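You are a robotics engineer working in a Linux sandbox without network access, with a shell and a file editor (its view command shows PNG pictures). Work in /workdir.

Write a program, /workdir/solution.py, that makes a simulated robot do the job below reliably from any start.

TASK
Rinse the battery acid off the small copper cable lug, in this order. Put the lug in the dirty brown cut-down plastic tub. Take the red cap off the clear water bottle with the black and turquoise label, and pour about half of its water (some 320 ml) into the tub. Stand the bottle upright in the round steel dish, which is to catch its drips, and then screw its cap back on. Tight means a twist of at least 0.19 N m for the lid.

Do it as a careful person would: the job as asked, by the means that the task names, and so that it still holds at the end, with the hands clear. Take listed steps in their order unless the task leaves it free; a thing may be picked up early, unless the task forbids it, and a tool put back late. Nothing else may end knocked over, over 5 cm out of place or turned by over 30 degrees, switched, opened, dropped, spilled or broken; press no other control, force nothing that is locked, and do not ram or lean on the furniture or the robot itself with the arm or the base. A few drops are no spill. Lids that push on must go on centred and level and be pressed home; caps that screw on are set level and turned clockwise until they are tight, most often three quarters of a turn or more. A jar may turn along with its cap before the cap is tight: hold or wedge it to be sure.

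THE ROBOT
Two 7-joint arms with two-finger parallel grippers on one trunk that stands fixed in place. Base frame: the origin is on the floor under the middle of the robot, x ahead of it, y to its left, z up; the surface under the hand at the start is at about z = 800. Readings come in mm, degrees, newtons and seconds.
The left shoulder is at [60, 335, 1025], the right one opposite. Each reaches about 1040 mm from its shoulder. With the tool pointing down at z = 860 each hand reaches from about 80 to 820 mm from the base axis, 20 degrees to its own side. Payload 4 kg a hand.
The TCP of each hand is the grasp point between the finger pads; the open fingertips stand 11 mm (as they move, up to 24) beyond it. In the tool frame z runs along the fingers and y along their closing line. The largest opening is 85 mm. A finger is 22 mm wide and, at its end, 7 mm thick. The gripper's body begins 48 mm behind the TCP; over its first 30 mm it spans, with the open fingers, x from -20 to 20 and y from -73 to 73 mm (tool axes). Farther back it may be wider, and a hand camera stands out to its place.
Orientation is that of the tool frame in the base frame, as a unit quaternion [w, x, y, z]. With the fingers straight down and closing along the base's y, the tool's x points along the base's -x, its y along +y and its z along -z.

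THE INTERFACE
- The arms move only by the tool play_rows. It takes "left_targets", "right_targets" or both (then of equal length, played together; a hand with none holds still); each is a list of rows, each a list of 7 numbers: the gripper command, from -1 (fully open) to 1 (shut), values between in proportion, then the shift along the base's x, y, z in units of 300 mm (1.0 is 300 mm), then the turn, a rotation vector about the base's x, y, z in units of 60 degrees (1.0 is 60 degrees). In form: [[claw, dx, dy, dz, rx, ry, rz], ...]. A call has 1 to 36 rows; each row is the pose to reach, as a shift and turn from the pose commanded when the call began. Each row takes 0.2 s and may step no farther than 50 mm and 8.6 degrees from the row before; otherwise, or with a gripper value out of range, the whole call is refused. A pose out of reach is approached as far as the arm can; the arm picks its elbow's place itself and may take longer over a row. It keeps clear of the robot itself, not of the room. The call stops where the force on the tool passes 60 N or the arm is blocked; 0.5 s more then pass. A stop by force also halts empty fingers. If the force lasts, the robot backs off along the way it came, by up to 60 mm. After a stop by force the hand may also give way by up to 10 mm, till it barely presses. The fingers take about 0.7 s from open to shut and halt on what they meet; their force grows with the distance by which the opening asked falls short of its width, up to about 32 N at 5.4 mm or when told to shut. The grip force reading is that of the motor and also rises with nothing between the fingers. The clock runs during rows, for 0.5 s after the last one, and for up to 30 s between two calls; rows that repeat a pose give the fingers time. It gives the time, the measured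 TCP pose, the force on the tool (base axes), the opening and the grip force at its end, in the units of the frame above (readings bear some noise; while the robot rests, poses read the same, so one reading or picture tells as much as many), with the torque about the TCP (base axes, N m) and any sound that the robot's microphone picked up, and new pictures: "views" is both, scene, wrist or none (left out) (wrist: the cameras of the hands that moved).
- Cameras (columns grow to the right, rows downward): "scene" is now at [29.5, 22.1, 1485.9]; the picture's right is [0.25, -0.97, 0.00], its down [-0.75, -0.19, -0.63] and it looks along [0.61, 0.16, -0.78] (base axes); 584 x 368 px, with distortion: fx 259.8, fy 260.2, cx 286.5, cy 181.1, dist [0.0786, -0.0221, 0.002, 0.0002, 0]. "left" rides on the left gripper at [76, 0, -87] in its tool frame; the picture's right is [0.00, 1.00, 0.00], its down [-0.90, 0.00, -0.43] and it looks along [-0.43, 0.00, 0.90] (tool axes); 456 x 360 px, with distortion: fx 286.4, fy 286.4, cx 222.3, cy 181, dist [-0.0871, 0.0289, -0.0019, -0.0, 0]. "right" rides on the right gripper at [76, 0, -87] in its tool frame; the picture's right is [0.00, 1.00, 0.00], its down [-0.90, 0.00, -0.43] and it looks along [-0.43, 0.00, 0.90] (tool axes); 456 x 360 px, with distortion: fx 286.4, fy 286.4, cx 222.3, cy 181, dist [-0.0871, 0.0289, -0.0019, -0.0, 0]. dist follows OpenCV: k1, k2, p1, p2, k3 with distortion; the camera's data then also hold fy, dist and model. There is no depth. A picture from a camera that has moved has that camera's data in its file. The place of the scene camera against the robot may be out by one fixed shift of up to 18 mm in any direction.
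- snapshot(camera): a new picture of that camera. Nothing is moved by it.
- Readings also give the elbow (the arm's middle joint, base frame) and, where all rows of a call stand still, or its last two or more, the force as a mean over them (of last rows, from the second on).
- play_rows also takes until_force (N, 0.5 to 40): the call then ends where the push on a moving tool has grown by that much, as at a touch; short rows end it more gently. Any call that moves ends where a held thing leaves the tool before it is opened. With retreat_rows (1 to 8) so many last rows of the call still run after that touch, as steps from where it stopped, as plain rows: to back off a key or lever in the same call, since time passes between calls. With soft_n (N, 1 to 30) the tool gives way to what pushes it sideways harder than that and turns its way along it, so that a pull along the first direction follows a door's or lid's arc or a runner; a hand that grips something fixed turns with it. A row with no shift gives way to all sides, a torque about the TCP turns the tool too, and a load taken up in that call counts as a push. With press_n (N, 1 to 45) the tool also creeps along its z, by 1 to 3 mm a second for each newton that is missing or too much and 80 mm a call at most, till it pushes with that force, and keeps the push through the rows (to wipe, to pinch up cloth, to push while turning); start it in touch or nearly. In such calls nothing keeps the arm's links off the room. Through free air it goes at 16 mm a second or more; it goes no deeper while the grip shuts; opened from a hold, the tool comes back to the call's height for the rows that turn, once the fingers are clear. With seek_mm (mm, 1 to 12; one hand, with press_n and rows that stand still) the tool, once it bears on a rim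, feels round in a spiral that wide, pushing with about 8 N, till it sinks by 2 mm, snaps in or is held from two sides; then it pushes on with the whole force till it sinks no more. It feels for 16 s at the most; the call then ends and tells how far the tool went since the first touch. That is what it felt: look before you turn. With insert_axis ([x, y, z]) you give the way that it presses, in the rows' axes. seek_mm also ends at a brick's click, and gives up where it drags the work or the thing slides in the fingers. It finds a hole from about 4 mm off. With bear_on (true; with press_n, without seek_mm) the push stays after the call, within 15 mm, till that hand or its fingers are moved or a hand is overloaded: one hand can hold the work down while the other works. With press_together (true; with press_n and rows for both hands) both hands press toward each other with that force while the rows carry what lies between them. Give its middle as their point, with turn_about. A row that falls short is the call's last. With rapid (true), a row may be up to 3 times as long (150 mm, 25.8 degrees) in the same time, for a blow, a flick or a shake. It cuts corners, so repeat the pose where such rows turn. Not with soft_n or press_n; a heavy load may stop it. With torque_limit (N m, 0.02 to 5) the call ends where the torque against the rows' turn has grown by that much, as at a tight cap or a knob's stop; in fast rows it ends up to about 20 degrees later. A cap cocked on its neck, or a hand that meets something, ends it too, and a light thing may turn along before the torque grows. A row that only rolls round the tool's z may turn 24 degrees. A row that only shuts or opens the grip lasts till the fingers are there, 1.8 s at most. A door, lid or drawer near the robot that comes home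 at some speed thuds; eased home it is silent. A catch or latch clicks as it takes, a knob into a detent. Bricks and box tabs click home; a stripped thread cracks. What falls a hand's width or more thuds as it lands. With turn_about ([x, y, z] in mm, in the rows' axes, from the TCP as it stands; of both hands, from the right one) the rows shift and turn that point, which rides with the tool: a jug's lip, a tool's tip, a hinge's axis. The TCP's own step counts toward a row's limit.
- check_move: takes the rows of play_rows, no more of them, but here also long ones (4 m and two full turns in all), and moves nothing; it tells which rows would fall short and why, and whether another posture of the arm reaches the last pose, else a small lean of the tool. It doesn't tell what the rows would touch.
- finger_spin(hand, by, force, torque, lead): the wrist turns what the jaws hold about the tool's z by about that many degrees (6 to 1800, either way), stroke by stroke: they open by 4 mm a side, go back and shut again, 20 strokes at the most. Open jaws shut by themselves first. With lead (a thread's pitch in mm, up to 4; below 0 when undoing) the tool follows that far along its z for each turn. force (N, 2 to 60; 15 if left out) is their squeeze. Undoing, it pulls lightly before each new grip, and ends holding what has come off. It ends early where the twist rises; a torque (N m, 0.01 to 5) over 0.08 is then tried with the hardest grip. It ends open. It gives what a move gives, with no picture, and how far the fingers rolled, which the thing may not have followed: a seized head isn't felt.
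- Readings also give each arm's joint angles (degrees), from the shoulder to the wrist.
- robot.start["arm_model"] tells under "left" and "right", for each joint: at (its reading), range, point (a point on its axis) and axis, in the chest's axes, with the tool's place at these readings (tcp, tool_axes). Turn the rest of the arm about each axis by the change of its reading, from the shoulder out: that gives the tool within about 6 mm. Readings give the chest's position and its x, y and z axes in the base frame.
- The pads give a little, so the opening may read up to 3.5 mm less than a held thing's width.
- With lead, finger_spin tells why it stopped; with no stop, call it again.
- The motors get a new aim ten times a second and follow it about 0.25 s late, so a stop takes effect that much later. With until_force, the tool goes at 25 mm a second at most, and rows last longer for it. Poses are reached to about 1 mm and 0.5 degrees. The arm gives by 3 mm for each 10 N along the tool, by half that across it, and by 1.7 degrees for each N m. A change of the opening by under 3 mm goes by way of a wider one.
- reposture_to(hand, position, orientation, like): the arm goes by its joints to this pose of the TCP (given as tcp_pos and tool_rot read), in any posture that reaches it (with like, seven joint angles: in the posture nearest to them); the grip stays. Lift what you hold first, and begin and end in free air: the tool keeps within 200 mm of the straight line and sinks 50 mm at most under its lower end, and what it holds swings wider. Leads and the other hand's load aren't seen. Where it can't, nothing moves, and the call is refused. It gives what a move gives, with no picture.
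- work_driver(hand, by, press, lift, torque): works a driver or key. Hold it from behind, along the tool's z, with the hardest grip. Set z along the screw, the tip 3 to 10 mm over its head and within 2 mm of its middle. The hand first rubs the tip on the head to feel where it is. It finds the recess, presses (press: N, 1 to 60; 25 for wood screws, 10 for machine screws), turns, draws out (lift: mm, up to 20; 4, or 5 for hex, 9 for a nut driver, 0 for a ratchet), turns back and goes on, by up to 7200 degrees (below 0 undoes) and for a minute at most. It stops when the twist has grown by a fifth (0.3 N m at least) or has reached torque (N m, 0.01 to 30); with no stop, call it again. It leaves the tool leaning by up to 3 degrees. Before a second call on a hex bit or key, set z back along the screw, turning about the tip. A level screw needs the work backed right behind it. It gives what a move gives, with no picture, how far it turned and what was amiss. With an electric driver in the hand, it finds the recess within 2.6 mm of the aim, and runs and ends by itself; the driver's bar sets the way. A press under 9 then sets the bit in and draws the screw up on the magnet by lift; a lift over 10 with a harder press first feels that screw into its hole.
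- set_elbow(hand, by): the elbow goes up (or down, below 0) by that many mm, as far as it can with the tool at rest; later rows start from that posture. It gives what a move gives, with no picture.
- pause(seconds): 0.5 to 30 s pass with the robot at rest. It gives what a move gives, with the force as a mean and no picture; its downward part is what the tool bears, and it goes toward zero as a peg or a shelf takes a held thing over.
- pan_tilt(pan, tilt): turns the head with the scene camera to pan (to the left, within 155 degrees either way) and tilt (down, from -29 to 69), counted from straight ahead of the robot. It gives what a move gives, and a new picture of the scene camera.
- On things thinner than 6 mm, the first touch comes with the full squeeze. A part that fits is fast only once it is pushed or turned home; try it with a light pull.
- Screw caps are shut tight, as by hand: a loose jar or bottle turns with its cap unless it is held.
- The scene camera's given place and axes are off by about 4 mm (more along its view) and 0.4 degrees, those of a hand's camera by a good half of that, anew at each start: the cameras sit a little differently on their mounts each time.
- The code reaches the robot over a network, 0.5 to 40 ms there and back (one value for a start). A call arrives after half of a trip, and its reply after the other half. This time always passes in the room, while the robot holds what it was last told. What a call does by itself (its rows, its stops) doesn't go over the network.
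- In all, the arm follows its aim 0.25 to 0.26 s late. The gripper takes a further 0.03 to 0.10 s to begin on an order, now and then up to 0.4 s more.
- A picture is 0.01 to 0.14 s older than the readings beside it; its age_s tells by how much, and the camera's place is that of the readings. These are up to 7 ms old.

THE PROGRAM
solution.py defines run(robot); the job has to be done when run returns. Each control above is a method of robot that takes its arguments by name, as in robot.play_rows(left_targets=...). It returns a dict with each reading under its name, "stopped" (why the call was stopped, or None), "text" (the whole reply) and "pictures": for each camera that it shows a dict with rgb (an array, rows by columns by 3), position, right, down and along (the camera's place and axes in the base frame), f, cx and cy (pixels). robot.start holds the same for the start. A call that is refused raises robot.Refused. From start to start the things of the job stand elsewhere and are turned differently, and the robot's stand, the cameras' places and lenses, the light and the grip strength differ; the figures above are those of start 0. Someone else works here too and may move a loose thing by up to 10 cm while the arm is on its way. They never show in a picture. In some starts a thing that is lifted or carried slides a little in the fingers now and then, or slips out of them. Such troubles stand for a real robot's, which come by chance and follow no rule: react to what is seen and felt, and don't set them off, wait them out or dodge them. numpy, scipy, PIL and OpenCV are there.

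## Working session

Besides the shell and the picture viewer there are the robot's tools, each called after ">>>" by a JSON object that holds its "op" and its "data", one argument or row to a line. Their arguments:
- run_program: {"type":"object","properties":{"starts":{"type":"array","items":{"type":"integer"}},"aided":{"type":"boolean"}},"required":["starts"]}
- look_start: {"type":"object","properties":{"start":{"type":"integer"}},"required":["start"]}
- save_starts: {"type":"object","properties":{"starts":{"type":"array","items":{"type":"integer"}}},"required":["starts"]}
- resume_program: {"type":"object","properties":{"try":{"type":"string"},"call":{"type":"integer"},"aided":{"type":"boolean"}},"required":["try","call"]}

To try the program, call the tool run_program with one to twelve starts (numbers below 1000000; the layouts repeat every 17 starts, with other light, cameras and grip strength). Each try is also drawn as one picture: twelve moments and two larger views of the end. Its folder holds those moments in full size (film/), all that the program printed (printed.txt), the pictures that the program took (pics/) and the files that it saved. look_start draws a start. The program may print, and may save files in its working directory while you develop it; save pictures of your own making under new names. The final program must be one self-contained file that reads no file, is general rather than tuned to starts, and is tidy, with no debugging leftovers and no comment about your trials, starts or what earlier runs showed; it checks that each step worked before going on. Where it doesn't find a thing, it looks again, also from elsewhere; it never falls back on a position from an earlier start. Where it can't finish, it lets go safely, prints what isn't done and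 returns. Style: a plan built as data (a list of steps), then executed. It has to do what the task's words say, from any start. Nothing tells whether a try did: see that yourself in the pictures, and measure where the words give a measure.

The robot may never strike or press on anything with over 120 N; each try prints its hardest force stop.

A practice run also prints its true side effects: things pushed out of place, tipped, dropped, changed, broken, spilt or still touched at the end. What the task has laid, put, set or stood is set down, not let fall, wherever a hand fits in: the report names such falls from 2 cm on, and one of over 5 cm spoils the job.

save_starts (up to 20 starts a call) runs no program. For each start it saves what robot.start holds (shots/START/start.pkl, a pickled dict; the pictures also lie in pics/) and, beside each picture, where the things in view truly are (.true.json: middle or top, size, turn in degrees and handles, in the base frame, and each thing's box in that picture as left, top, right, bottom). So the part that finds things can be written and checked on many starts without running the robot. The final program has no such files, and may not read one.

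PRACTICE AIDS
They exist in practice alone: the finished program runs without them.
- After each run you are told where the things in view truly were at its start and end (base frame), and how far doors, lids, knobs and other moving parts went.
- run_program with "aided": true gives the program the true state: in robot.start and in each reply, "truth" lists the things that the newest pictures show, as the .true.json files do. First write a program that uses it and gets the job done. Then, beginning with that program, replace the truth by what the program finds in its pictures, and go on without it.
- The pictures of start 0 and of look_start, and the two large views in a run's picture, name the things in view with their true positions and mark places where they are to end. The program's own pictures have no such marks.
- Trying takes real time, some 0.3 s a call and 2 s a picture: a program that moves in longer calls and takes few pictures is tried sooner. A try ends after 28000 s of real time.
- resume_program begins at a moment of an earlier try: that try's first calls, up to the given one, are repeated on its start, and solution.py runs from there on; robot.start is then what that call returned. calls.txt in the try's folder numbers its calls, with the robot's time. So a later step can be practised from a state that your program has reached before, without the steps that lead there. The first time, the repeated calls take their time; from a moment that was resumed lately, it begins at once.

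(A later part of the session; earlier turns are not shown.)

```bash
cd /workdir && cat mk.sh && wc -l src/*.py dev/*.py && cat src/00_head.py src/10_geom.py
```

```text
#!/bin/bash
# ./mk.sh dev  -> solution.py with the logging shim;  ./mk.sh -> clean solution.py
cd /workdir; cat src/*.py > solution.py; [ "$1" = dev ] && cat dev/shim.py >> solution.py; [ -n "$2" ] && cat $2 >> solution.py
python3 -m py_compile solution.py && python3 -c "
import importlib.util,os,tempfile; os.chdir(tempfile.mkdtemp()); s=importlib.util.spec_from_file_location('s','/workdir/solution.py'); m=importlib.util.module_from_spec(s); s.loader.exec_module(m); print('ok')"; rm -rf __pycache__
   53 src/00_head.py
   42 src/10_geom.py
  248 src/20_vision.py
  242 src/30_hand.py
  360 src/40_steps.py
   38 src/50_plan.py
   74 dev/base0.py
   47 dev/e1.py
   24 dev/e2.py
   62 dev/e3.py
   58 dev/e4.py
   39 dev/kin.py
   11 dev/sheet.py
   61 dev/shim.py
   14 dev/slide.py
   14 dev/tubs.py
    9 dev/tv.py
 1396 total
"""Rinse a copper cable lug: put it in the tub, uncap the water bottle, pour half of the water
over it, stand the bottle in the steel dish and screw the cap back on.

The right hand moves the lug and holds the bottle from the side. The left hand works the cap and
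lends its camera. It grips the cap at a slant and turns it in strokes about the bottle's axis,
since a hand that points straight down does not reach a bottle that stands far back.

Lengths are in mm, angles in degrees, places in the base frame.
"""
from collections import namedtuple

import cv2
import numpy as np
from scipy import ndimage, signal
from scipy.spatial.transform import Rotation

UP = np.array([0.0, 0.0, 1.0])
SHOULDER = {"left": np.array([60.0, 335.0, 1025.0]), "right": np.array([60.0, -335.0, 1025.0])}

# The bench, the part of it that the arms can work on (x from, x to, y from, y to), and the things.
BENCH = 800.0
WORK_AREA = (230.0, 860.0, -680.0, 680.0)
LUG_LENGTH, LUG_WIDTH = 38.0, 16.0
TUB_RADIUS, TUB_RIM, TUB_FLOOR = 55.0, BENCH + 72.0, BENCH + 7.0
DISH_RADIUS, DISH_RIM, DISH_FLOOR = 75.0, BENCH + 41.0, BENCH + 14.0
BOTTLE_RADIUS, BOTTLE_HEIGHT, NECK_RADIUS = 37.0, 243.0, 13.2
CAP_RADIUS, CAP_HEIGHT = 16.3, 22.0
CAP_TOP = BOTTLE_HEIGHT + 3.0  # over the bottle's foot, screwed home

# The hands. The hull is made of boxes in the tool frame: x from, x to, half of y, z from, z to.
FULL_OPENING, FINGERTIP = 85.0, 24.0
WRIST, WRIST_RANGE = 310.0, (330.0, 705.0)
HAND_HULL = np.array([(x, y, z) for x0, x1, half, z0, z1 in ((-11, 11, 25, -25, 22), (-20, 20, 58, -80, -25),
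                                                             (45, 100, 30, -115, -65), (-50, 115, 60, -160, -115),
                                                             (-50, 50, 50, -310, -160))
                      for x in np.linspace(x0, x1, 5) for y in np.linspace(-half, half, 5)
                      for z in np.linspace(z0, z1, 4)])
POSTURES = {"from above": [0, 20, 0, 80, 0, 60, 0], "from the side": [30, 55, -35, 100, 10, -40, 30]}
OVERHEAD = BENCH + 300.0
LOOKOUT = {"left": BENCH + 400.0, "right": OVERHEAD}

# The grips: how far the fingers lean from straight down, and where the TCP is.
BOTTLE_SLANT, BOTTLE_GRIP = 72.0, 105.0  # over the bottle's foot
CAP_SLANT, CAP_GRIP = 30.0, 4.0  # over the cap's top
LUG_GAPE, CAP_GAPE = 32.0, 50.0
BOTTLE_SQUEEZE = 24.0  # N; a full grip can crack the open bottle
CARRY = TUB_RIM + BOTTLE_GRIP + 28.0  # the TCP's height, with the bottle's foot over tub and dish

# The pour, in grams and degrees of the bottle's tilt, and the thread.
DOSE, DOSE_MARGIN = 320.0, 30.0
FIRST_TILT, LAST_TILT = 85.0, 100.0
THREAD_LEAD = 0.014  # mm a degree
TIGHT = 0.4  # N m


# ------------------------------------------------------------------------------------ geometry

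def turn(axis, degrees):
    """The rotation matrix of a turn about a unit axis."""
    return Rotation.from_rotvec(np.asarray(axis, float) * degrees, degrees=True).as_matrix()


def turn_between(start, end):
    """The rotation vector, in degrees, that takes one orientation to another."""
    return Rotation.from_matrix(end @ start.T).as_rotvec(degrees=True)


def heading(azimuth):
    return np.array([np.cos(np.radians(azimuth)), np.sin(np.radians(azimuth)), 0.0])


def bearing(start, end):
    return float(np.degrees(np.arctan2(end[1] - start[1], end[0] - start[0])))


def apart(a, b):
    """The distance of two places as seen from above."""
    return float(np.hypot(a[0] - b[0], a[1] - b[1]))


def at_height(place, z):
    return np.array([place[0], place[1], z], float)


def around(place, reach):
    return (place[0] - reach, place[0] + reach, place[1] - reach, place[1] + reach)


def inside(area, place):
    return area[0] <= place[0] <= area[1] and area[2] <= place[1] <= area[3]


def tool_frame(azimuth, slant):
    """Fingers that lean from straight down toward the azimuth; they close level, camera on top."""
    return turn(UP, azimuth) @ turn([0, 1, 0], -slant) @ np.diag([1.0, -1.0, -1.0])
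```

```bash
cd /workdir && cat src/20_vision.py
```

```text
# -------------------------------------------------------------------------------------- vision

Find = namedtuple("Find", "place score azimuth", defaults=(0.0,))


class View:
    """A picture with its camera. Colours are logarithms, so that a cast is a mere offset."""

    def __init__(self, picture):
        self.position = np.array(picture["position"], float)
        self.axes = np.array([picture["right"], picture["down"], picture["along"]], float)
        self.focal = np.array([picture["f"], picture.get("fy", picture["f"])], float)
        self.centre = np.array([picture["cx"], picture["cy"]], float)
        self.lens = np.array(picture.get("dist", np.zeros(5)), float)
        red, green, blue = np.moveaxis(np.log(np.asarray(picture["rgb"], np.float32) + 10), -1, 0)
        self.colours = np.dstack([(red + green + blue) / 3, red - green, green - blue])

    def project(self, points):
        """The pixels of points, and whether they lie in the picture."""
        x, y, depth = np.moveaxis((points - self.position) @ self.axes.T, -1, 0)
        x, y = x / np.maximum(depth, 1), y / np.maximum(depth, 1)
        k1, k2, p1, p2, k3 = self.lens
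        square = x * x + y * y
        radial = 1 + square * (k1 + square * (k2 + square * k3))
        u = self.centre[0] + self.focal[0] * (x * radial + 2 * p1 * x * y + p2 * (square + 2 * x * x))
        v = self.centre[1] + self.focal[1] * (y * radial + 2 * p2 * x * y + p1 * (square + 2 * y * y))
        rows, columns = self.colours.shape[:2]
        shown = (depth > 1) & (square < 3) & (u >= 0) & (u <= columns - 1) & (v >= 0) & (v <= rows - 1)
        return u, v, shown

    def sample(self, points):
        """The colours (light, red, yellow) at a grid of points, and where there are any."""
        u, v, shown = self.project(points)
        u, v = (np.clip(c, -9, 9999).astype(np.float32) for c in (u, v))
        return cv2.remap(self.colours, u, v, cv2.INTER_CUBIC, borderMode=cv2.BORDER_REPLICATE), shown

    def grain(self, place):
        """The size of a pixel at a place."""
        return float(np.linalg.norm(place - self.position) / self.focal[0])

    def slide(self, place, z):
        """The point at height z that lies on the line of sight through a place."""
        ray = place - self.position
        return self.position + ray * (z - self.position[2]) / ray[2]


class Plan:
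    """What a view shows of a level area, redrawn as a map with x along its rows."""

    def __init__(self, view, area, z, step):
        self.step, self.corner = step, np.array([area[0], area[2], z], float)
        x, y = np.arange(area[0], area[1], step), np.arange(area[2], area[3], step)
        self.points = np.stack(np.broadcast_arrays(x[:, None], y[None, :], z), -1)
        colours, self.shown = view.sample(self.points)
        self.light, self.red, self.yellow = np.moveaxis(colours, -1, 0)

    def place(self, cell):
        return self.corner + np.array([cell[0], cell[1], 0.0]) * self.step

    def distance(self, place):
        return np.hypot(self.points[..., 0] - place[0], self.points[..., 1] - place[1])

    def ring_map(self, radius, blur):
        """For each cell, how much of a circle round it runs along edges (1 is all of it)."""
        field, power = 0, 0
        for layer in (self.light, self.red, self.yellow):
            slope = sum(unit * ndimage.gaussian_filter(layer, blur / self.step, order=order)
                        for unit, order in ((1, (1, 0)), (1j, (0, 1)))) * blur / self.step
            field, power = field + slope ** 2, power + np.abs(slope) ** 2
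        field = self.shown * field / (power + 0.03 ** 2)
        reach = int((radius + 4 * blur) / self.step)
        ticks = np.arange(-reach, reach + 1) * self.step
        offset = ticks[:, None] + 1j * ticks[None, :]
        band = np.exp(-0.5 * ((np.abs(offset) - radius) / (1.2 * blur)) ** 2)
        kernel = band * np.exp(-2j * np.angle(offset)) / band.sum()
        return signal.fftconvolve(field, kernel, mode="same").real

    def peaks(self, score, spacing, least, most=12):
        """The places and heights of a score map's tops, best first, to a fraction of a cell."""
        tops = (score == ndimage.maximum_filter(score, int(spacing / self.step) | 1)) & (score > least)
        found = []
        for i, j in np.argwhere(tops[1:-1, 1:-1]) + 1:
            cell = [k + 0.5 * (a - c) / min(a - 2 * b + c, -1e-9)
                    for k, (a, b, c) in ((i, score[i - 1:i + 2, j]), (j, score[i, j - 1:j + 2]))]
            found.append(Find(self.place(cell), float(score[i, j])))
        return best_first(found)[:most]


def best_first(finds):
    return sorted(finds, key=lambda find: -find.score)


def widened(area, margin):
    return (area[0] - margin, area[1] + margin, area[2] - margin, area[3] + margin)


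def find_rims(view, area, radius, z):
    """Round rims in an area, each with the colours within and without it."""
    grain = view.grain(np.array([np.mean(area[:2]), np.mean(area[2:]), z]))
    plan = Plan(view, widened(area, radius + 45), z, float(np.clip(0.7 * grain, 1.0, 2.0)))
    layers = np.dstack([plan.light, plan.red, plan.yellow])
    for rim in plan.peaks(plan.ring_map(radius, max(1.3, 0.7 * grain)), radius / 2, 0.2):
        distance = plan.distance(rim.place)
        within = plan.shown & (distance < radius - 5)
        without = plan.shown & (distance > radius + 8) & (distance < radius + 45)
        if inside(area, rim.place) and within.sum() > 100 and without.sum() > 100:
            yield rim, layers[within], layers[without]


def find_tubs(view, area):
    """A rim with darker, browner colours within than without."""
    found = []
    for rim, within, without in find_rims(view, area, TUB_RADIUS, TUB_RIM):
        light, red, yellow = np.percentile(within - np.median(without, 0), [50, 50, 80], axis=0).diagonal()
        brown = 0.5 * min(-light, 0.4) + 2 * min(yellow, 0.15) - 2 * max(red - 0.12, 0)
        found.append(Find(rim.place, rim.score + brown))
    return best_first(find for find in found if find.score > 0.78)


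def find_dishes(view, area):
    """A rim with an even light grey within."""
    found = []
    for rim, within, without in find_rims(view, area, DISH_RADIUS, DISH_RIM):
        light, red, yellow = np.moveaxis(within - np.median(without, 0), -1, 0)
        grey = np.mean((light > -0.1) & (red < 0.02) & (red > -0.25) & (np.abs(yellow - 0.03) < 0.12))
        found.append(Find(rim.place, rim.score + 0.2 * grey + 0.5 * min(np.median(light), 0.2)))
    return best_first(find for find in found if find.score > 0.65)


def find_lugs(view, area, z=BENCH + 4.0):
    """Copper-coloured spots of a lug's size that lie by themselves; the azimuth points to the barrel."""
    grain = view.grain(np.array([np.mean(area[:2]), np.mean(area[2:]), z]))
    plan = Plan(view, widened(area, 60), z, float(np.clip(0.6 * grain, 0.6, 1.5)))
    copper = ndimage.gaussian_filter(plan.red + 0.6 * plan.yellow, 1.0 / plan.step)
    coarse = cv2.resize(copper, None, fx=plan.step / 5, fy=plan.step / 5, interpolation=cv2.INTER_AREA)
    copper -= cv2.resize(ndimage.median_filter(coarse, 13), copper.shape[::-1])
    copper *= plan.shown
    rough = ndimage.gaussian_gradient_magnitude(plan.light, 2 / plan.step) / plan.step > 0.025
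    found = []
    for spot in plan.peaks(ndimage.gaussian_filter(copper, 6 / plan.step), 30, 0.05, 60):
        if not inside(area, spot.place):
            continue
        i, j = ((spot.place - plan.corner)[:2] / plan.step).astype(int)
        reach = int(45 / plan.step)
        window = np.s_[i - reach:i + reach + 1, j - reach:j + reach + 1]
        points, patch = plan.points[window], copper[window]
        distance = np.linalg.norm(points - spot.place, axis=-1)
        strength = np.percentile(patch[distance < 12], 90)
        blobs, _ = ndimage.label(ndimage.binary_dilation(patch > 0.45 * strength, iterations=2))
        blob = np.isin(blobs, blobs[distance < 7]) & (patch > 0.45 * strength)
        if blob.sum() < 12 or not plan.shown[window][distance < 30].all():
            continue
        cloud = points[blob]
        directions = np.linalg.eigh(np.cov(cloud[:, :2].T))[1]
        spread = cloud[:, :2] @ directions
        low, high = np.percentile(spread, [1, 99], axis=0)
        width, length = high - low
        across, along = (spread - (low + high) / 2).T
        barrel = directions[:, 1] * (1 if np.mean(along * across ** 2) < 0 else -1)
        misfit = ((length - LUG_LENGTH) / 9) ** 2 + ((width - LUG_WIDTH) / (4 + grain)) ** 2
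        ground = ~blob & (distance > 24) & (distance < 44)
        clutter = np.mean(np.abs(patch[ground]) > 0.15) + np.mean(rough[window][ground])
        redness = np.median(plan.red[window][blob]) - np.median(plan.red[window][~blob])
        yellowness = np.median(plan.yellow[window][blob]) - np.median(plan.yellow[window][~blob])
        hue = np.degrees(np.arctan2(yellowness, redness))
        score = min(strength, 0.42) / 0.42 - 0.2 * misfit - clutter - ((hue - 36) / 20) ** 2
        found.append(Find(at_height(directions @ (low + high) / 2, z), score, bearing((0, 0), barrel)))
    return best_first(find for find in found if find.score > 0.1)


def shows_copper(view, place, reach):
    """Whether a lug's worth of something redder and lighter than its ground lies near a place."""
    plan = Plan(view, around(place, reach), place[2], 0.8)
    near = plan.shown & (plan.distance(place) < reach)
    copper = ndimage.gaussian_filter(plan.red + 0.3 * plan.light, 1.0)
    area = np.sum(near & (copper > np.median(copper[near]) + 0.15)) * plan.step ** 2
    return area > 150


def find_caps(view, area, top):
    """Bright red patches with the outline of an upright cap whose top is at the given height."""
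    z = top - CAP_HEIGHT / 2

    def redness(plan):
        return plan.shown * np.clip((plan.red + np.minimum(plan.yellow, 0) - 0.55) / 0.45, 0, 1)

    rough = Plan(view, widened(area, 20), z, 2.0)
    found = []
    for spot in rough.peaks(ndimage.gaussian_filter(redness(rough), 5), 24, 0.3, 20):
        plan = Plan(view, around(spot.place, 70), z, max(0.4, 0.4 * view.grain(spot.place)))
        circle = [spot.place + CAP_RADIUS * heading(a) for a in range(0, 360, 10)]
        outline = np.array([view.slide(p + rise * UP, z) - spot.place
                            for p in circle for rise in (-CAP_HEIGHT / 2 + 1, CAP_HEIGHT / 2 - 1)])
        reach = int((np.abs(outline).max() + 8) / plan.step)
        corners = np.round((outline[:, 1::-1] / plan.step + reach) * 16).astype(np.int32)
        body = cv2.fillConvexPoly(np.zeros((2 * reach + 1,) * 2, np.uint8), cv2.convexHull(corners), 1, shift=4)
        depth = (ndimage.distance_transform_edt(body) - ndimage.distance_transform_edt(1 - body)) * plan.step
        within, without = np.exp(-np.abs(depth) / 6) * (depth > 0), np.exp(depth / 3) * (depth < 0)
        kernel = within / within.sum() - without / without.sum()
        found += plan.peaks(signal.correlate(redness(plan), kernel, "same", "fft"), 24, 0.2, 1)
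    return best_first(Find(at_height(find.place, top), find.score)
                      for find in found if find.score > 0.4 and inside(area, find.place))


def find_bottles(view, area):
    """Caps at a standing bottle's height with the label's turquoise band under them."""
    found = []
    for cap in find_caps(view, area, BENCH + CAP_TOP):
        facing = bearing(cap.place, view.position)
        band = np.array([[at_height(cap.place + BOTTLE_RADIUS * heading(facing + a), BENCH + rise)
                          for a in range(-70, 71, 5)] for rise in range(95, 150, 2)])
        colours, shown = view.sample(band)
        turquoise = np.mean(shown & (colours[..., 1] < -0.25))
        if turquoise > 0.02:
            found.append(Find(cap.place, cap.score + min(turquoise, 0.2)))
    return best_first(found)


def find_cap_tops(view, area, top=BENCH + CAP_TOP):
    """Caps seen from close above, placed by the round edge of their tops."""
    found = []
    for cap in find_caps(view, area, top):
        plan = Plan(view, around(cap.place, 30), top, 0.3)
        edge = np.max([plan.ring_map(CAP_RADIUS + more, 0.5) for more in (-1, -0.5, 0, 0.5)], axis=0)
        found += plan.peaks(edge * (plan.distance(cap.place) < 8), 10, 0.45, 1)
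    return best_first(found)


def find_mouths(view, area, z):
    """The open neck from close above: a dark or red band on the light ground of the dish."""
    plan = Plan(view, widened(area, 25), z - CAP_HEIGHT / 2, 0.4)
    green = plan.light - (plan.red - plan.yellow) / 3
    ticks = np.arange(-22, 22.1, plan.step)
    off = np.hypot(ticks[:, None], ticks[None, :]) - NECK_RADIUS
    band, flanks = np.exp(-0.5 * (off / 1.8) ** 2), np.exp(-0.5 * ((np.abs(off) - 5) / 1.5) ** 2)
    contrast = signal.fftconvolve(green, flanks / flanks.sum() - band / band.sum(), mode="same")
    return [Find(at_height(find.place, z), find.score)
            for find in plan.peaks(contrast, 10, 0.15) if inside(area, find.place)]


Thing = namedtuple("Thing", "name finder radius top widths")
LUG = Thing("lug", find_lugs, LUG_LENGTH / 2, BENCH + 10, (5, 20))
TUB = Thing("tub", find_tubs, TUB_RADIUS, TUB_RIM, None)
DISH = Thing("dish", find_dishes, DISH_RADIUS, DISH_RIM, None)
BOTTLE = Thing("bottle", find_bottles, BOTTLE_RADIUS, BENCH + CAP_TOP, (60, 78))
CAP = Thing("cap", find_cap_tops, CAP_RADIUS, BENCH + CAP_TOP, (31, 39))
```

```bash
cd /workdir && cat src/30_hand.py
```

```text
# --------------------------------------------------------------------------------------- hands

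Pose = namedtuple("Pose", "position frame")


class Trouble(Exception):
    """Something did not go as planned; another try may mend it."""


def between(start, end, share):
    twist = Rotation.from_rotvec(turn_between(start.frame, end.frame) * share, degrees=True)
    return Pose(start.position + (end.position - start.position) * share, twist.as_matrix() @ start.frame)


def shifted(pose, shift):
    return Pose(pose.position + shift, pose.frame)


def raised(pose, z):
    return Pose(at_height(pose.position, z), pose.frame)


def drawn_back(pose, length):
    return shifted(pose, -length * pose.frame[:, 2])


class Hand:
    """An arm with its gripper and camera; `aim` is the pose that it was last told to take."""

    def __init__(self, cell, side):
        self.cell, self.side, self.shoulder = cell, side, SHOULDER[side]
        self.aim, self.claw = self.pose, -1.0
        self.load = None
        self.posture = None
        self.camera_shift = np.zeros(3)

    def read(self, name):
        return np.array(self.cell.readings[f"{self.side}_{name}"], float)

    @property
    def pose(self):
        w, x, y, z = self.read("tool_rot")
        return Pose(self.read("tcp_pos"), Rotation.from_quat([x, y, z, w]).as_matrix())

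    def reaches(self, pose):
        return WRIST_RANGE[0] <= np.linalg.norm(drawn_back(pose, WRIST).position - self.shoulder) <= WRIST_RANGE[1]

    def look(self):
        view = View(self.cell.call("snapshot", camera=self.side)["pictures"][self.side])
        view.position += self.pose.frame @ self.camera_shift
        return view

    def weigh(self, seconds):
        """The grams that the hand bears."""
        self.cell.call("pause", seconds=seconds)
        self.check_load()
        return float(-self.read("mean force")[2] / 0.00981)

    def check_load(self):
        if self.load and (self.read("opening") < 0.6 * self.load.widths[0] or self.read("grasp_force") < 3):
            lost, self.load = self.load, None
            raise Trouble(f"the {lost.name} slipped out of the fingers")

    def play(self, poses, **guards):
        """Goes through poses, and tells whether one of the guards of play_rows ended that early."""
        for first in range(0, len(poses), 36):
            part = poses[first:first + 36]
            rows = np.array([[self.claw, *(pose.position - self.aim.position) / 300,
                              *turn_between(self.aim.frame, pose.frame) / 60] for pose in part])
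            stopped = self.cell.call("play_rows", **{f"{self.side}_targets": rows.tolist()}, **guards)["stopped"]
            missed = np.linalg.norm(self.pose.position - part[-1].position)
            self.aim = self.pose if stopped or missed > 5 else part[-1]
            self.check_load()
            if stopped and guards:
                return True
            if stopped or (missed > 15 and not guards):
                raise Trouble(f"the {self.side} hand did not get there: {stopped or 'it fell short'}")
        return False

    def path(self, goal, mm, degrees, eased=False):
        """The rows of a straight way, with steps no longer than those given."""
        steps = max(np.linalg.norm(goal.position - self.aim.position) / mm,
                    np.linalg.norm(turn_between(self.aim.frame, goal.frame)) / degrees, 1)
        shares = np.linspace(0, 1, int(np.ceil(steps * (1.5 if eased else 1))) + 1)[1:]
        return [between(self.aim, goal, s * s * (3 - 2 * s) if eased else s) for s in shares]

    def move(self, goal, pace=1.0):
        self.play(self.path(goal, 45 * pace, 8 * pace, eased=True))

    def trim(self, goal, pace=1.0):
        """Moves, and then takes out most of what the reading is still off by."""
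        self.move(goal, pace)
        error = goal.position - self.pose.position
        if np.linalg.norm(error) > 1:
            self.move(shifted(self.aim, 0.6 * error))

    def feel(self, goal, newtons=4):
        """Moves slowly, and tells whether a touch ended the move."""
        return self.play(self.path(goal, 4, 2), until_force=newtons)

    def reposture(self, posture, goal):
        x, y, z, w = Rotation.from_matrix(goal.frame).as_quat().tolist()
        stopped = self.cell.call("reposture_to", hand=self.side, position=goal.position.tolist(),
                                 orientation=[w, x, y, z], like=POSTURES[posture])["stopped"]
        self.aim, self.posture = self.pose, None if stopped else posture
        if stopped:
            raise Trouble(f"the {self.side} arm did not change its posture: {stopped}")

    def open(self, width):
        self.load, self.claw = None, 1 - 2 * width / FULL_OPENING
        self.play([self.aim])

    def grasp(self, thing, width=0.0):
        """Shuts the fingers toward a width, and checks by opening and force what they hold."""
        before = float(self.read("opening"))
        self.open(width)
        after = float(self.read("opening"))
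        if not thing.widths[0] <= after <= thing.widths[1] or self.read("grasp_force") < 3:
            self.open(before)
            raise Trouble(f"the fingers shut to {after:.0f} mm without holding the {thing.name}")
        self.load = thing

    def squeeze(self, thing, newtons):
        """Grasps with about the given force, which goes with how far the asked width falls short."""
        width = thing.widths[1] - 10.5
        for _ in range(3):
            self.open(thing.widths[1])
            self.grasp(thing, width)
            opening, force = float(self.read("opening")), float(self.read("grasp_force"))
            print("squeeze", width, opening, force)
            if abs(force - newtons) < 3 or (force < newtons and opening - width > 5.5):
                break
            width = opening - min((opening - width) * newtons / force, 6.0)


class Cell:
    """The robot, and what is known of the things and of the job so far."""

    def __init__(self, robot):
        self.robot, self.readings = robot, dict(robot.start)
        self.left, self.right = Hand(self, "left"), Hand(self, "right")
        self.places = {}
        self.bottle_home = None
        self.full_weight, self.poured, self.tilt = None, 0.0, FIRST_TILT
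        self.turned = 0.0

    def call(self, control, **arguments):
        try:
            reply = getattr(self.robot, control)(**arguments)
        except self.robot.Refused as refusal:
            raise Trouble(f"{control} was refused: {refusal}") from refusal
        self.readings.update(reply)
        return reply

    def clearance(self, pose, spared=()):
        """How far a hand at this pose keeps from the things that stand on the bench."""
        hull = pose.position + HAND_HULL @ pose.frame.T
        return min((np.maximum(np.linalg.norm((hull - place)[:, :2], axis=1) - thing.radius, hull[:, 2] - thing.top).min()
                    for thing, place in self.places.items() if thing in (TUB, DISH, BOTTLE) and thing not in spared),
                   default=np.inf)


# ---------------------------------------------------------------------------- looking for things

def rest_pose(hand):
    side = np.sign(hand.shoulder[1])
    return Pose(np.array([400.0, 500.0 * side, LOOKOUT[hand.side]]), tool_frame(25 * side, CAP_SLANT))


def rise(hand):
    """Goes straight up to where the hand passes over everything on the bench."""
    if hand.aim.position[2] < OVERHEAD - 3:
        hand.move(raised(hand.aim, OVERHEAD))


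def travel(cell, hand, goal):
    """Goes straight to a pose where that way is clear, else over the top of everything."""
    if min(cell.clearance(pose) for pose in hand.path(goal, 15, 10)) < 8:
        rise(hand)
        hand.move(raised(goal, max(goal.position[2], OVERHEAD)))
    hand.move(goal)


def lookout(hand, place, aside):
    """A pose from which the hand's camera looks down at a place, `aside` to the left of it."""
    azimuth = bearing(hand.shoulder, place)
    spot = at_height(place, LOOKOUT[hand.side]) - 95 * heading(azimuth) + aside * heading(azimuth + 90)
    azimuth = bearing(hand.shoulder, spot)
    pose = Pose(spot, tool_frame(azimuth, CAP_SLANT))
    while not hand.reaches(pose) and apart(pose.position, hand.shoulder) > 300:
        pose = shifted(pose, -10 * heading(azimuth))
    return pose


def guesses(cell, hand, thing):
    """Where to look: where the thing was, where the head sees its like, then all over the bench."""
    if thing in cell.places:
        yield cell.places[thing]
    hand.move(rest_pose(hand))
    for pan in (20, -20):
        view = View(cell.call("pan_tilt", pan=pan, tilt=52)["pictures"]["scene"])
        yield from (find.place for find in thing.finder(view, WORK_AREA)[:2])
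    side = np.sign(hand.shoulder[1])
    for y in (220, 0, 440, -220, -440):
        yield from (np.array([x, y * side, BENCH]) for x in (680, 430))


def spot(cell, hand, thing, guess, reach, finder=None):
    """Looks for a thing near a guess, from where the hand is, and notes its place."""
    finds = (finder or thing.finder)(hand.look(), around(guess, reach))
    if not finds:
        return None
    find = max(finds, key=lambda find: find.score - apart(find.place, guess) / 1000)
    cell.places[thing] = find.place
    return find


def rim_is_at(hand, thing, place, leeway):
    """Whether the rim of the tub or the dish shows at a place, though it be half hidden."""
    rims = find_rims(hand.look(), around(place, leeway), thing.radius, thing.top)
    return any(rim.score > 0.28 for rim, _, _ in rims)


def locate(cell, hand, thing, aside=0.0, finder=None):
    """Finds a thing with a hand's camera, wherever it is."""
    rise(hand)
    for guess in guesses(cell, hand, thing):
        hand.move(lookout(hand, guess, aside))
        find = spot(cell, hand, thing, guess, 150, finder)
        if find:
            return find
    raise Trouble(f"the {thing.name} is nowhere to be seen")


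def first_fit(cell, hand, poses, spared=()):
    """The first of some poses that the hand reaches without brushing anything."""
    for pose in poses:
        if hand.reaches(pose) and cell.clearance(pose, spared) > 6:
            return pose
    raise Trouble(f"the {hand.side} hand has no room or reach to work there")
```

```bash
cd /workdir && cat src/40_steps.py src/50_plan.py dev/shim.py
```

```text
# ------------------------------------------------------------------------------------ the survey

def survey(cell):
    view = View(cell.robot.start["pictures"]["scene"])
    for thing in (LUG, TUB, BOTTLE, DISH):
        for find in thing.finder(view, WORK_AREA)[:1]:
            cell.places.setdefault(thing, find.place)
    for hand in (cell.left, cell.right):
        if hand.posture is None:
            hand.reposture("from above", raised(rest_pose(hand), LOOKOUT["left"]))
    for hand, things in ((cell.left, (BOTTLE, DISH)), (cell.right, (LUG, TUB))):
        for thing in things:
            if thing not in cell.places:
                locate(cell, hand, thing)
                hand.move(rest_pose(hand))


def all_are_found(cell):
    return all(thing in cell.places for thing in (LUG, TUB, BOTTLE, DISH))


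# --------------------------------------------------------------------------------------- the lug

def fingertips_at(place, azimuth, slant):
    frame = tool_frame(azimuth, slant)
    return Pose(place - FINGERTIP * frame[:, 2] + 11 * np.sin(np.radians(slant)) * UP, frame)


def lug_grip(cell, lug):
    """Fingertips on the bench astride the lug's barrel, as upright as the reach and the neighbours allow."""
    hand = cell.right
    ahead = bearing(hand.shoulder, lug.place)
    off = (lug.azimuth - ahead + 90) % 180 - 90
    azimuths = [ahead + off] + [ahead + off - 180 * np.sign(off)] * bool(abs(off) > 40)
    barrel = at_height(lug.place + 7 * heading(lug.azimuth), BENCH)
    return first_fit(cell, hand, [fingertips_at(barrel, azimuth + askew, slant)
                                  for slant in (0, 15, -15, 30) for askew in (0, 20, -20) for azimuth in azimuths])


def pick_up_lug(cell):
    hand = cell.right
    rise(hand)
    hand.open(LUG_GAPE)
    locate(cell, hand, TUB)
    lug = locate(cell, hand, LUG)
    for _ in range(4):
        travel(cell, hand, shifted(lug_grip(cell, lug), 58 * UP))
        guess = lug.place
        lug = spot(cell, hand, LUG, guess, 110) or locate(cell, hand, LUG)
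        if apart(lug.place, guess) < 10 and hand.aim.position[2] < OVERHEAD - 50:
            break
    else:
        raise Trouble("the lug does not stay where it is seen")
    grip = lug_grip(cell, lug)
    travel(cell, hand, shifted(grip, 20 * UP))
    hand.feel(shifted(grip, -3 * UP), 3)
    hand.grasp(LUG)
    hand.move(shifted(hand.aim, 98 * UP), 0.5)


def place_in_tub(cell, hand):
    tub = cell.places[TUB]
    ahead = bearing(hand.shoulder, tub)
    return first_fit(cell, hand, [fingertips_at(at_height(tub, TUB_FLOOR), ahead + off, slant)
                                  for slant in (0, 15) for off in (0, -30, 30, -60, 60, -90, 90)], spared=[TUB])


def put_lug_in_tub(cell):
    hand = cell.right
    if hand.load is not LUG:
        pick_up_lug(cell)
    for _ in range(4):
        travel(cell, hand, shifted(place_in_tub(cell, hand), 92 * UP))
        guess = cell.places[TUB]
        tub = spot(cell, hand, TUB, guess, 110) or locate(cell, hand, TUB)
        if apart(tub.place, guess) < 10 and hand.aim.position[2] < OVERHEAD - 50:
            break
    else:
        raise Trouble("the tub does not stay where it is seen")
    floor = place_in_tub(cell, hand)
    hand.move(shifted(floor, 75 * UP))
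    hand.feel(floor)
    down = hand.pose.position[2] < floor.position[2] + 12
    if down:
        hand.open(float(hand.read("opening")) + 7)  # any wider, and the knuckles wedge in the tub
    hand.move(shifted(floor, 92 * UP), 0.4)
    if not down:
        raise Trouble("the hand met something over the tub's floor")


def lug_is_in_tub(cell):
    hand = cell.right
    hand.open(LUG_GAPE)
    hand.move(shifted(hand.aim, 40 * UP))
    view = hand.look()
    for tub in find_tubs(view, around(cell.places[TUB], 110))[:1]:
        cell.places[TUB] = tub.place
        return shows_copper(view, at_height(tub.place, TUB_FLOOR + 4), TUB_RADIUS - 8)
    return False


# ------------------------------------------------------------------------- the bottle and its cap

def cap_pose(cell, place, z, off=0.0):
    """The left hand on a cap's axis, turned `off` from the line that runs out from its shoulder."""
    return Pose(at_height(place, z), tool_frame(bearing(cell.left.shoulder, place) + off, CAP_SLANT))


def stroke_span(cell, place, z):
    """How far the left hand can swing round a cap to either side."""
    for span in (50, 40, 30, 20):
        if cell.left.reaches(cap_pose(cell, place, z, span)):
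            return span
    raise Trouble("the cap is out of the left hand's reach")


def centre_on_cap(cell):
    """Looks at the cap from two sides, which gives its place and the error of the camera's own."""
    hand = cell.left
    locate(cell, hand, BOTTLE, finder=CAP.finder)
    place, frames, seen = cell.places[BOTTLE], [], []
    span = stroke_span(cell, place, OVERHEAD + 10)
    for off in (span, -span):
        hand.move(cap_pose(cell, place, OVERHEAD + 10, off))
        if not spot(cell, hand, BOTTLE, place, 25, CAP.finder):
            raise Trouble("the cap is not where it was")
        frames.append(hand.pose.frame)
        seen.append(cell.places[BOTTLE])
    shift = np.linalg.lstsq((frames[0] - frames[1])[:2], (seen[1] - seen[0])[:2], rcond=0.1)[0]
    if np.linalg.norm(hand.camera_shift + shift) > 10:
        raise Trouble("the cap is not where it was")
    hand.camera_shift += shift
    cell.places[BOTTLE] = seen[1] + frames[1] @ shift


def bottle_grip(cell, place, foot, azimuth, lead_in=0.0):
    """The right hand's side grip on a bottle, from as near to the given azimuth as is in reach."""
    for off in (0, 10, -10, 20, -20, 30, -30, 40, -40):
        grip = Pose(at_height(place, foot + BOTTLE_GRIP), tool_frame(azimuth + off, BOTTLE_SLANT))
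        if all(cell.right.reaches(pose) for pose in (grip, shifted(grip, 90 * UP), drawn_back(grip, lead_in))):
            return grip
    raise Trouble("the bottle is out of the right hand's reach")


def hold_bottle(cell):
    left, right = cell.left, cell.right
    right.open(FULL_OPENING)
    if right.posture == "from the side":
        right.move(drawn_back(right.aim, 110), 0.5)
    rise(right)
    staging = np.array([450.0, min(-200.0, cell.places[BOTTLE][1] - 330), OVERHEAD])
    if right.posture == "from the side":
        right.move(Pose(staging, tool_frame(90, BOTTLE_SLANT)))
    else:
        right.move(Pose(staging, right.aim.frame))
        right.reposture("from the side", Pose(staging, tool_frame(90, BOTTLE_SLANT)))
    left.open(FULL_OPENING)
    centre_on_cap(cell)
    place = cell.places[BOTTLE]
    grip = bottle_grip(cell, place, BENCH, 70, lead_in=170)
    for way_left in (170, 110, 65, 0):
        right.trim(drawn_back(grip, way_left), 1.0 if way_left > 100 else 0.5)
        if not spot(cell, left, BOTTLE, place, 5, CAP.finder):
            raise Trouble("the bottle is not where it was")
    right.squeeze(BOTTLE, BOTTLE_SQUEEZE)
    cell.bottle_home = right.aim


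def bottle_is_held(cell):
    return cell.right.load is BOTTLE and spot(cell, cell.left, BOTTLE, cell.right.pose.position, 8, CAP.finder)


def unscrew_cap(cell):
    hand, place, z = cell.left, cell.places[BOTTLE], BENCH + CAP_TOP + CAP_GRIP
    span = stroke_span(cell, place, z)
    hand.open(CAP_GAPE)
    hand.move(cap_pose(cell, place, z + 25, -span))
    for turned in range(0, 900, 2 * span):
        hand.trim(cap_pose(cell, place, z + THREAD_LEAD * min(turned, 300), -span))
        hand.grasp(CAP)
        end = cap_pose(cell, place, z + THREAD_LEAD * min(turned + 2 * span, 300), span)
        hand.play(hand.path(end, 4, 7))
        if turned + 2 * span >= 280:
            if not hand.feel(shifted(end, 22 * UP)):
                hand.move(shifted(end, 50 * UP))
                return
            hand.move(end)
        hand.open(CAP_GAPE)
    raise Trouble("the cap does not come off")


def cap_is_off(cell):
    return cell.left.load is CAP and cell.left.pose.position[2] > BENCH + CAP_TOP + CAP_HEIGHT + 20


# -------------------------------------------------------------------------------------- the pour

def pour_pose(tub, azimuth, tilt):
    """The right hand's pose, with the bottle rolled about the azimuth and its lip over the tub."""
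    way = heading(azimuth - 90)
    if tilt == 0:
        return Pose(at_height(tub - 140 * way, CARRY), tool_frame(azimuth, BOTTLE_SLANT))
    roll = turn(heading(azimuth), tilt)
    foot_below_lip = BOTTLE_HEIGHT * np.cos(np.radians(tilt)) + 23 * np.sin(np.radians(tilt))
    lip = at_height(tub - 12 * way, max(TUB_RIM + 40, BENCH + 50 + foot_below_lip))
    return Pose(lip - roll @ ((BOTTLE_HEIGHT - BOTTLE_GRIP) * UP + 13 * way), roll @ tool_frame(azimuth, BOTTLE_SLANT))


def pour_azimuth(cell):
    tub = cell.places[TUB]
    for azimuth in (70, 80, 60, 90, 50, 100, 110, 120, 130):
        if all(cell.right.reaches(pour_pose(tub, azimuth, tilt)) for tilt in (0, 60, 90)):
            return azimuth
    raise Trouble("the tub is out of the right hand's reach")


def tilt_through(hand, tub, azimuth, start, end, step):
    tilts = np.linspace(start, end, int(np.ceil(abs(end - start) / step)) + 1)[1:]
    hand.play([pour_pose(tub, azimuth, tilt) for tilt in tilts])


def pour(cell):
    left, right = cell.left, cell.right
    if cell.full_weight is None:
        left.move(raised(left.aim, LOOKOUT["left"]))
        left.move(rest_pose(left))
        right.move(raised(right.aim, CARRY), 0.4)
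        cell.full_weight = right.weigh(5)
        del cell.places[BOTTLE]
    right.move(pour_pose(cell.places[TUB], pour_azimuth(cell), 0), 0.6)
    left.move(lookout(left, cell.places[TUB], 130))
    if not rim_is_at(left, TUB, cell.places[TUB], 6):
        locate(cell, left, TUB, aside=130)
    tub, azimuth = cell.places[TUB], pour_azimuth(cell)
    right.move(pour_pose(tub, azimuth, 0), 0.6)
    try:
        right.move(pour_pose(tub, azimuth, 60), 0.6)
        if not rim_is_at(left, TUB, tub, 10):
            raise Trouble("the tub is not where it was")
        tilt_through(right, tub, azimuth, 60, cell.tilt - 8, 2)
        tilt_through(right, tub, azimuth, cell.tilt - 8, cell.tilt, 0.7)
        while cell.tilt < LAST_TILT:
            missing = DOSE - 12 - (cell.full_weight - right.weigh(2))
            print("tilt", round(cell.tilt, 1), "missing", round(missing))
            if missing < 0:
                break
            step = float(np.clip(missing / 70, 0.3, 1.5))
            tilt_through(right, tub, azimuth, cell.tilt, cell.tilt + step, 0.7)
            cell.tilt += step
        tilt_through(right, tub, azimuth, cell.tilt, 60, 3)
    finally:
        right.move(pour_pose(tub, azimuth, 0), 0.6)


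def enough_is_poured(cell):
    cell.poured = cell.full_weight - cell.right.weigh(5)
    print(f"About {cell.poured:.0f} ml are in the tub.")
    return cell.poured > DOSE - DOSE_MARGIN


# -------------------------------------------------------------------------------------- the dish

def stand_bottle_in_dish(cell):
    left, right = cell.left, cell.right
    dish = locate(cell, left, DISH, aside=130).place
    stand = bottle_grip(cell, dish, DISH_FLOOR, bearing(right.shoulder, dish) + 20, lead_in=110)
    right.move(raised(stand, CARRY), 0.6)
    right.move(shifted(stand, 45 * UP), 0.5)
    if not rim_is_at(left, DISH, dish, 10):
        right.move(raised(stand, CARRY), 0.5)
        right.move(drawn_back(right.aim, 150), 0.6)
        raise Trouble("the dish is not where it was")
    right.feel(shifted(stand, -15 * UP), 3.5)
    if abs(right.pose.position[2] - stand.position[2] - 3) > 15:
        right.move(raised(stand, CARRY), 0.5)
        right.move(drawn_back(right.aim, 150), 0.6)
        raise Trouble("the bottle's foot did not come down on the dish's floor")
    right.open(FULL_OPENING)
    right.trim(stand)
    right.squeeze(BOTTLE, BOTTLE_SQUEEZE)
    cell.places[BOTTLE] = right.pose.position


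def bottle_is_in_dish(cell):
    return rim_is_at(cell.left, DISH, cell.places[BOTTLE], 20)


def set_cap_on_neck(cell):
    hand, z = cell.left, DISH_FLOOR + BOTTLE_HEIGHT
    seated = z + 7 + CAP_GRIP
    over = cap_pose(cell, cell.places[BOTTLE], seated + 30)
    beside = shifted(over, -38 * heading(bearing(hand.shoulder, over.position)))
    if hand.aim.position[2] > seated + 60:
        hand.move(shifted(beside, 60 * UP))
    hand.move(beside, 0.5)
    view, tcp = hand.look(), hand.pose.position
    mouths = find_mouths(view, around(over.position, 15), z)
    caps = find_cap_tops(view, around(tcp, 15), tcp[2] - CAP_GRIP)
    print("mouth", mouths and mouths[0].place, "cap-tcp", caps and caps[0].place - tcp, "kin", over.position)
    if not mouths or not caps:
        raise Trouble("the bottle's mouth or the cap does not show")
    cell.places[BOTTLE] = mouths[0].place
    over = Pose(at_height(mouths[0].place + tcp - caps[0].place, seated + 24), over.frame)
    hand.trim(over, 0.5)
    hand.feel(raised(hand.aim, seated - 8))
    print("touch", hand.pose.position, over.position)
    if hand.pose.position[2] > seated + 6:
        hand.play([hand.aim] * 3, press_n=6, seek_mm=6, insert_axis=[0, 0, -1])
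        print("seek", hand.pose.position)
    if hand.pose.position[2] > seated + 6:
        hand.move(raised(hand.aim, seated + 30), 0.5)
        raise Trouble("the cap does not go over the neck")
    hand.open(CAP_GAPE)


def cap_sits_on_neck(cell):
    top = DISH_FLOOR + BOTTLE_HEIGHT + 7
    return spot(cell, cell.left, BOTTLE, cell.places[BOTTLE], 4, lambda view, area: find_cap_tops(view, area, top))


def screw_cap_tight(cell):
    hand, place, z = cell.left, cell.places[BOTTLE], DISH_FLOOR + BOTTLE_HEIGHT + 7 + CAP_GRIP
    span = stroke_span(cell, place, z)
    while cell.turned < 720:
        hand.open(CAP_GAPE)
        hand.trim(cap_pose(cell, place, z - THREAD_LEAD * min(cell.turned, 270), span))
        hand.grasp(CAP)
        start = hand.aim
        end = cap_pose(cell, place, z - THREAD_LEAD * min(cell.turned + 2 * span, 270), -span)
        snug = hand.play(hand.path(end, 4, 6), torque_limit=0.25)
        cell.turned -= turn_between(start.frame, hand.pose.frame)[2]
        if snug:
            break
    for _ in range(12):
        if hand.read("wrist_torque")[2] > TIGHT:
            break
        hand.move(Pose(hand.aim.position, turn(UP, -1.5) @ hand.aim.frame))
    print("turned", round(cell.turned), hand.read("wrist_torque")[2])


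def cap_is_tight(cell):
    return cell.turned > 180 and cell.left.read("wrist_torque")[2] > 0.25


def clear_hands(cell):
    left, right = cell.left, cell.right
    left.open(CAP_GAPE + 10)
    rise(left)
    right.open(FULL_OPENING)
    right.move(drawn_back(right.aim, 110), 0.4)
    right.move(shifted(right.aim, 60 * UP))
    left.move(lookout(left, cell.places[BOTTLE], 0))


def all_is_in_place(cell):
    view = cell.left.look()
    caps = find_cap_tops(view, around(cell.places[BOTTLE], 15), DISH_FLOOR + CAP_TOP)
    return bool(caps and find_dishes(view, around(caps[0].place, 30)))


# -------------------------------------------------------------------------------------- the plan

Step = namedtuple("Step", "goal act check tries")

PLAN = [
    Step("find the lug, the tub, the bottle and the dish", survey, all_are_found, 2),
    Step("put the lug in the tub", put_lug_in_tub, lug_is_in_tub, 6),
    Step("take hold of the bottle", hold_bottle, bottle_is_held, 4),
    Step("take the cap off", unscrew_cap, cap_is_off, 2),
    Step("pour half of the water into the tub", pour, enough_is_poured, 5),
    Step("stand the bottle in the dish", stand_bottle_in_dish, bottle_is_in_dish, 4),
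    Step("set the cap on the neck", set_cap_on_neck, cap_sits_on_neck, 4),
    Step("screw the cap tight", screw_cap_tight, cap_is_tight, 2),
    Step("take the hands away", clear_hands, all_is_in_place, 1),
]


def carry_out(cell, step):
    for _ in range(step.tries):
        try:
            step.act(cell)
            if step.check(cell):
                return True
            print(f"Tried to {step.goal}, but the check failed.")
        except Trouble as trouble:
            print(f"Tried to {step.goal}, but {trouble}.")
    return False


def run(robot):
    cell = Cell(robot)
    for done, step in enumerate(PLAN):
        if not carry_out(cell, step):
            print("Not done: " + "; ".join(step.goal for step in PLAN[done:]) + ".")
            return
    print("The job is done.")


# ---- DEV SHIM (never part of the final program)
import pickle as _pk, time as _tm, traceback as _tb
np.set_printoptions(precision=1, suppress=True, linewidth=200)
_S = dict(n=0, truth={}, log=open('log.txt', 'w'), step='')
_NAMES = {'cable lug': 'lug', 'cut-down tub': 'tub', 'deionised water bottle': 'bottle', 'lid': 'lid', 'steel parts dish': 'dish', 'dish': 'dishtop'}
_print = print
def _log(*a):
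    _print(*a, file=_S['log']); _S['log'].flush()
def print(*a):
    _log('##', *a); _print(*a)
def _truth(reply):
    fresh = {}
    for th in reply.get('truth') or []:
        if th['name'] in _NAMES:
            fresh[_NAMES[th['name']]] = {k: v for k, v in th.items() if k not in ('name', 'size', 'box')}
    _S['truth'].update(fresh)
    return fresh
_call = Cell.call
def _logged(self, control, **k):
    try:
        r = _call(self, control, **k)
    except Trouble as e:
        _log('REFUSED', e); raise
    fresh = _truth(r)
    side = k.get('hand') or k.get('camera') or ('left' if 'left_targets' in k else 'right')
    extra = {a: b for a, b in k.items() if not a.endswith('targets') and a not in ('position', 'orientation', 'like', 'hand', 'camera')}
    rows = k.get(side + '_targets')
    R = self.readings
    if control in ('snapshot', 'pan_tilt'):
        cam = k.get('camera', 'scene')
        _pk.dump(dict(pic=r['pictures'][cam], truth=fresh, step=_S['step'], shift=getattr(self, cam).camera_shift.copy() if cam != 'scene' else None, state={a: b for a, b in R.items() if a not in ('pictures', 'truth', 'arm_model')}), open(f"snap_{_S['n']:03d}_{cam}_{_S['step']}.pkl", 'wb'))
        _log(f"{R['clock']:6.1f} snap {_S['n']} {cam}", '; '.join(f"{n} {np.array(t.get('centre', t.get('top')))} y{t.get('yaw')} t{t.get('tilt')}" for n, t in fresh.items() if n != 'dishtop'))
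        _S['n'] += 1
    else:
        g = lambda n: np.array(R[f'{side}_{n}'])
        _log(f"{R['clock']:6.1f} {control[:6]} {side[0]} {len(rows) if rows else ''} {extra or ''} p{g('tcp_pos')} w{g('opening')}/{g('grasp_force'):.0f} e{g('elbow').round().astype(int)} F{g('contact_force')} T{np.round(g('wrist_torque'), 2).tolist()} q{g('joint angles').round().astype(int)}")
    for l in r.get('text', '').split('\n'):
        if l and not l.startswith(('left', 'right', 'clock', 'chest', 'head', 'taken')): _log('      >', l[:260])
    return r
Cell.call = _logged
_spot = spot
def spot(cell, hand, thing, guess, reach, finder=None):
    f = _spot(cell, hand, thing, guess, reach, finder)
    t = _S['truth'].get({'bottle': 'lid', 'cap': 'lid'}.get(thing.name, thing.name))
    _log('      spot', thing.name, f and (f.place, round(f.score, 2), round(f.azimuth)), 'ERR', f and t and f.place[:2] - t['centre'][:2], 'shift', hand.camera_shift)
    return f
_carry = carry_out
def carry_out(cell, step):
    _S['step'] = step.act.__name__[:10]; _log('=====', step.goal)
    ok = _carry(cell, step)
    _print(f"[{cell.readings['clock']:.0f}s/{_tm.time() - _S['t0']:.0f}] {step.act.__name__} {ok}")
    return ok
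_run = run
def run(robot):
    _S['t0'] = _tm.time(); _log(_truth(robot.start))
    try:
        _run(robot)
    except Exception:
        _log(_tb.format_exc()); raise
```

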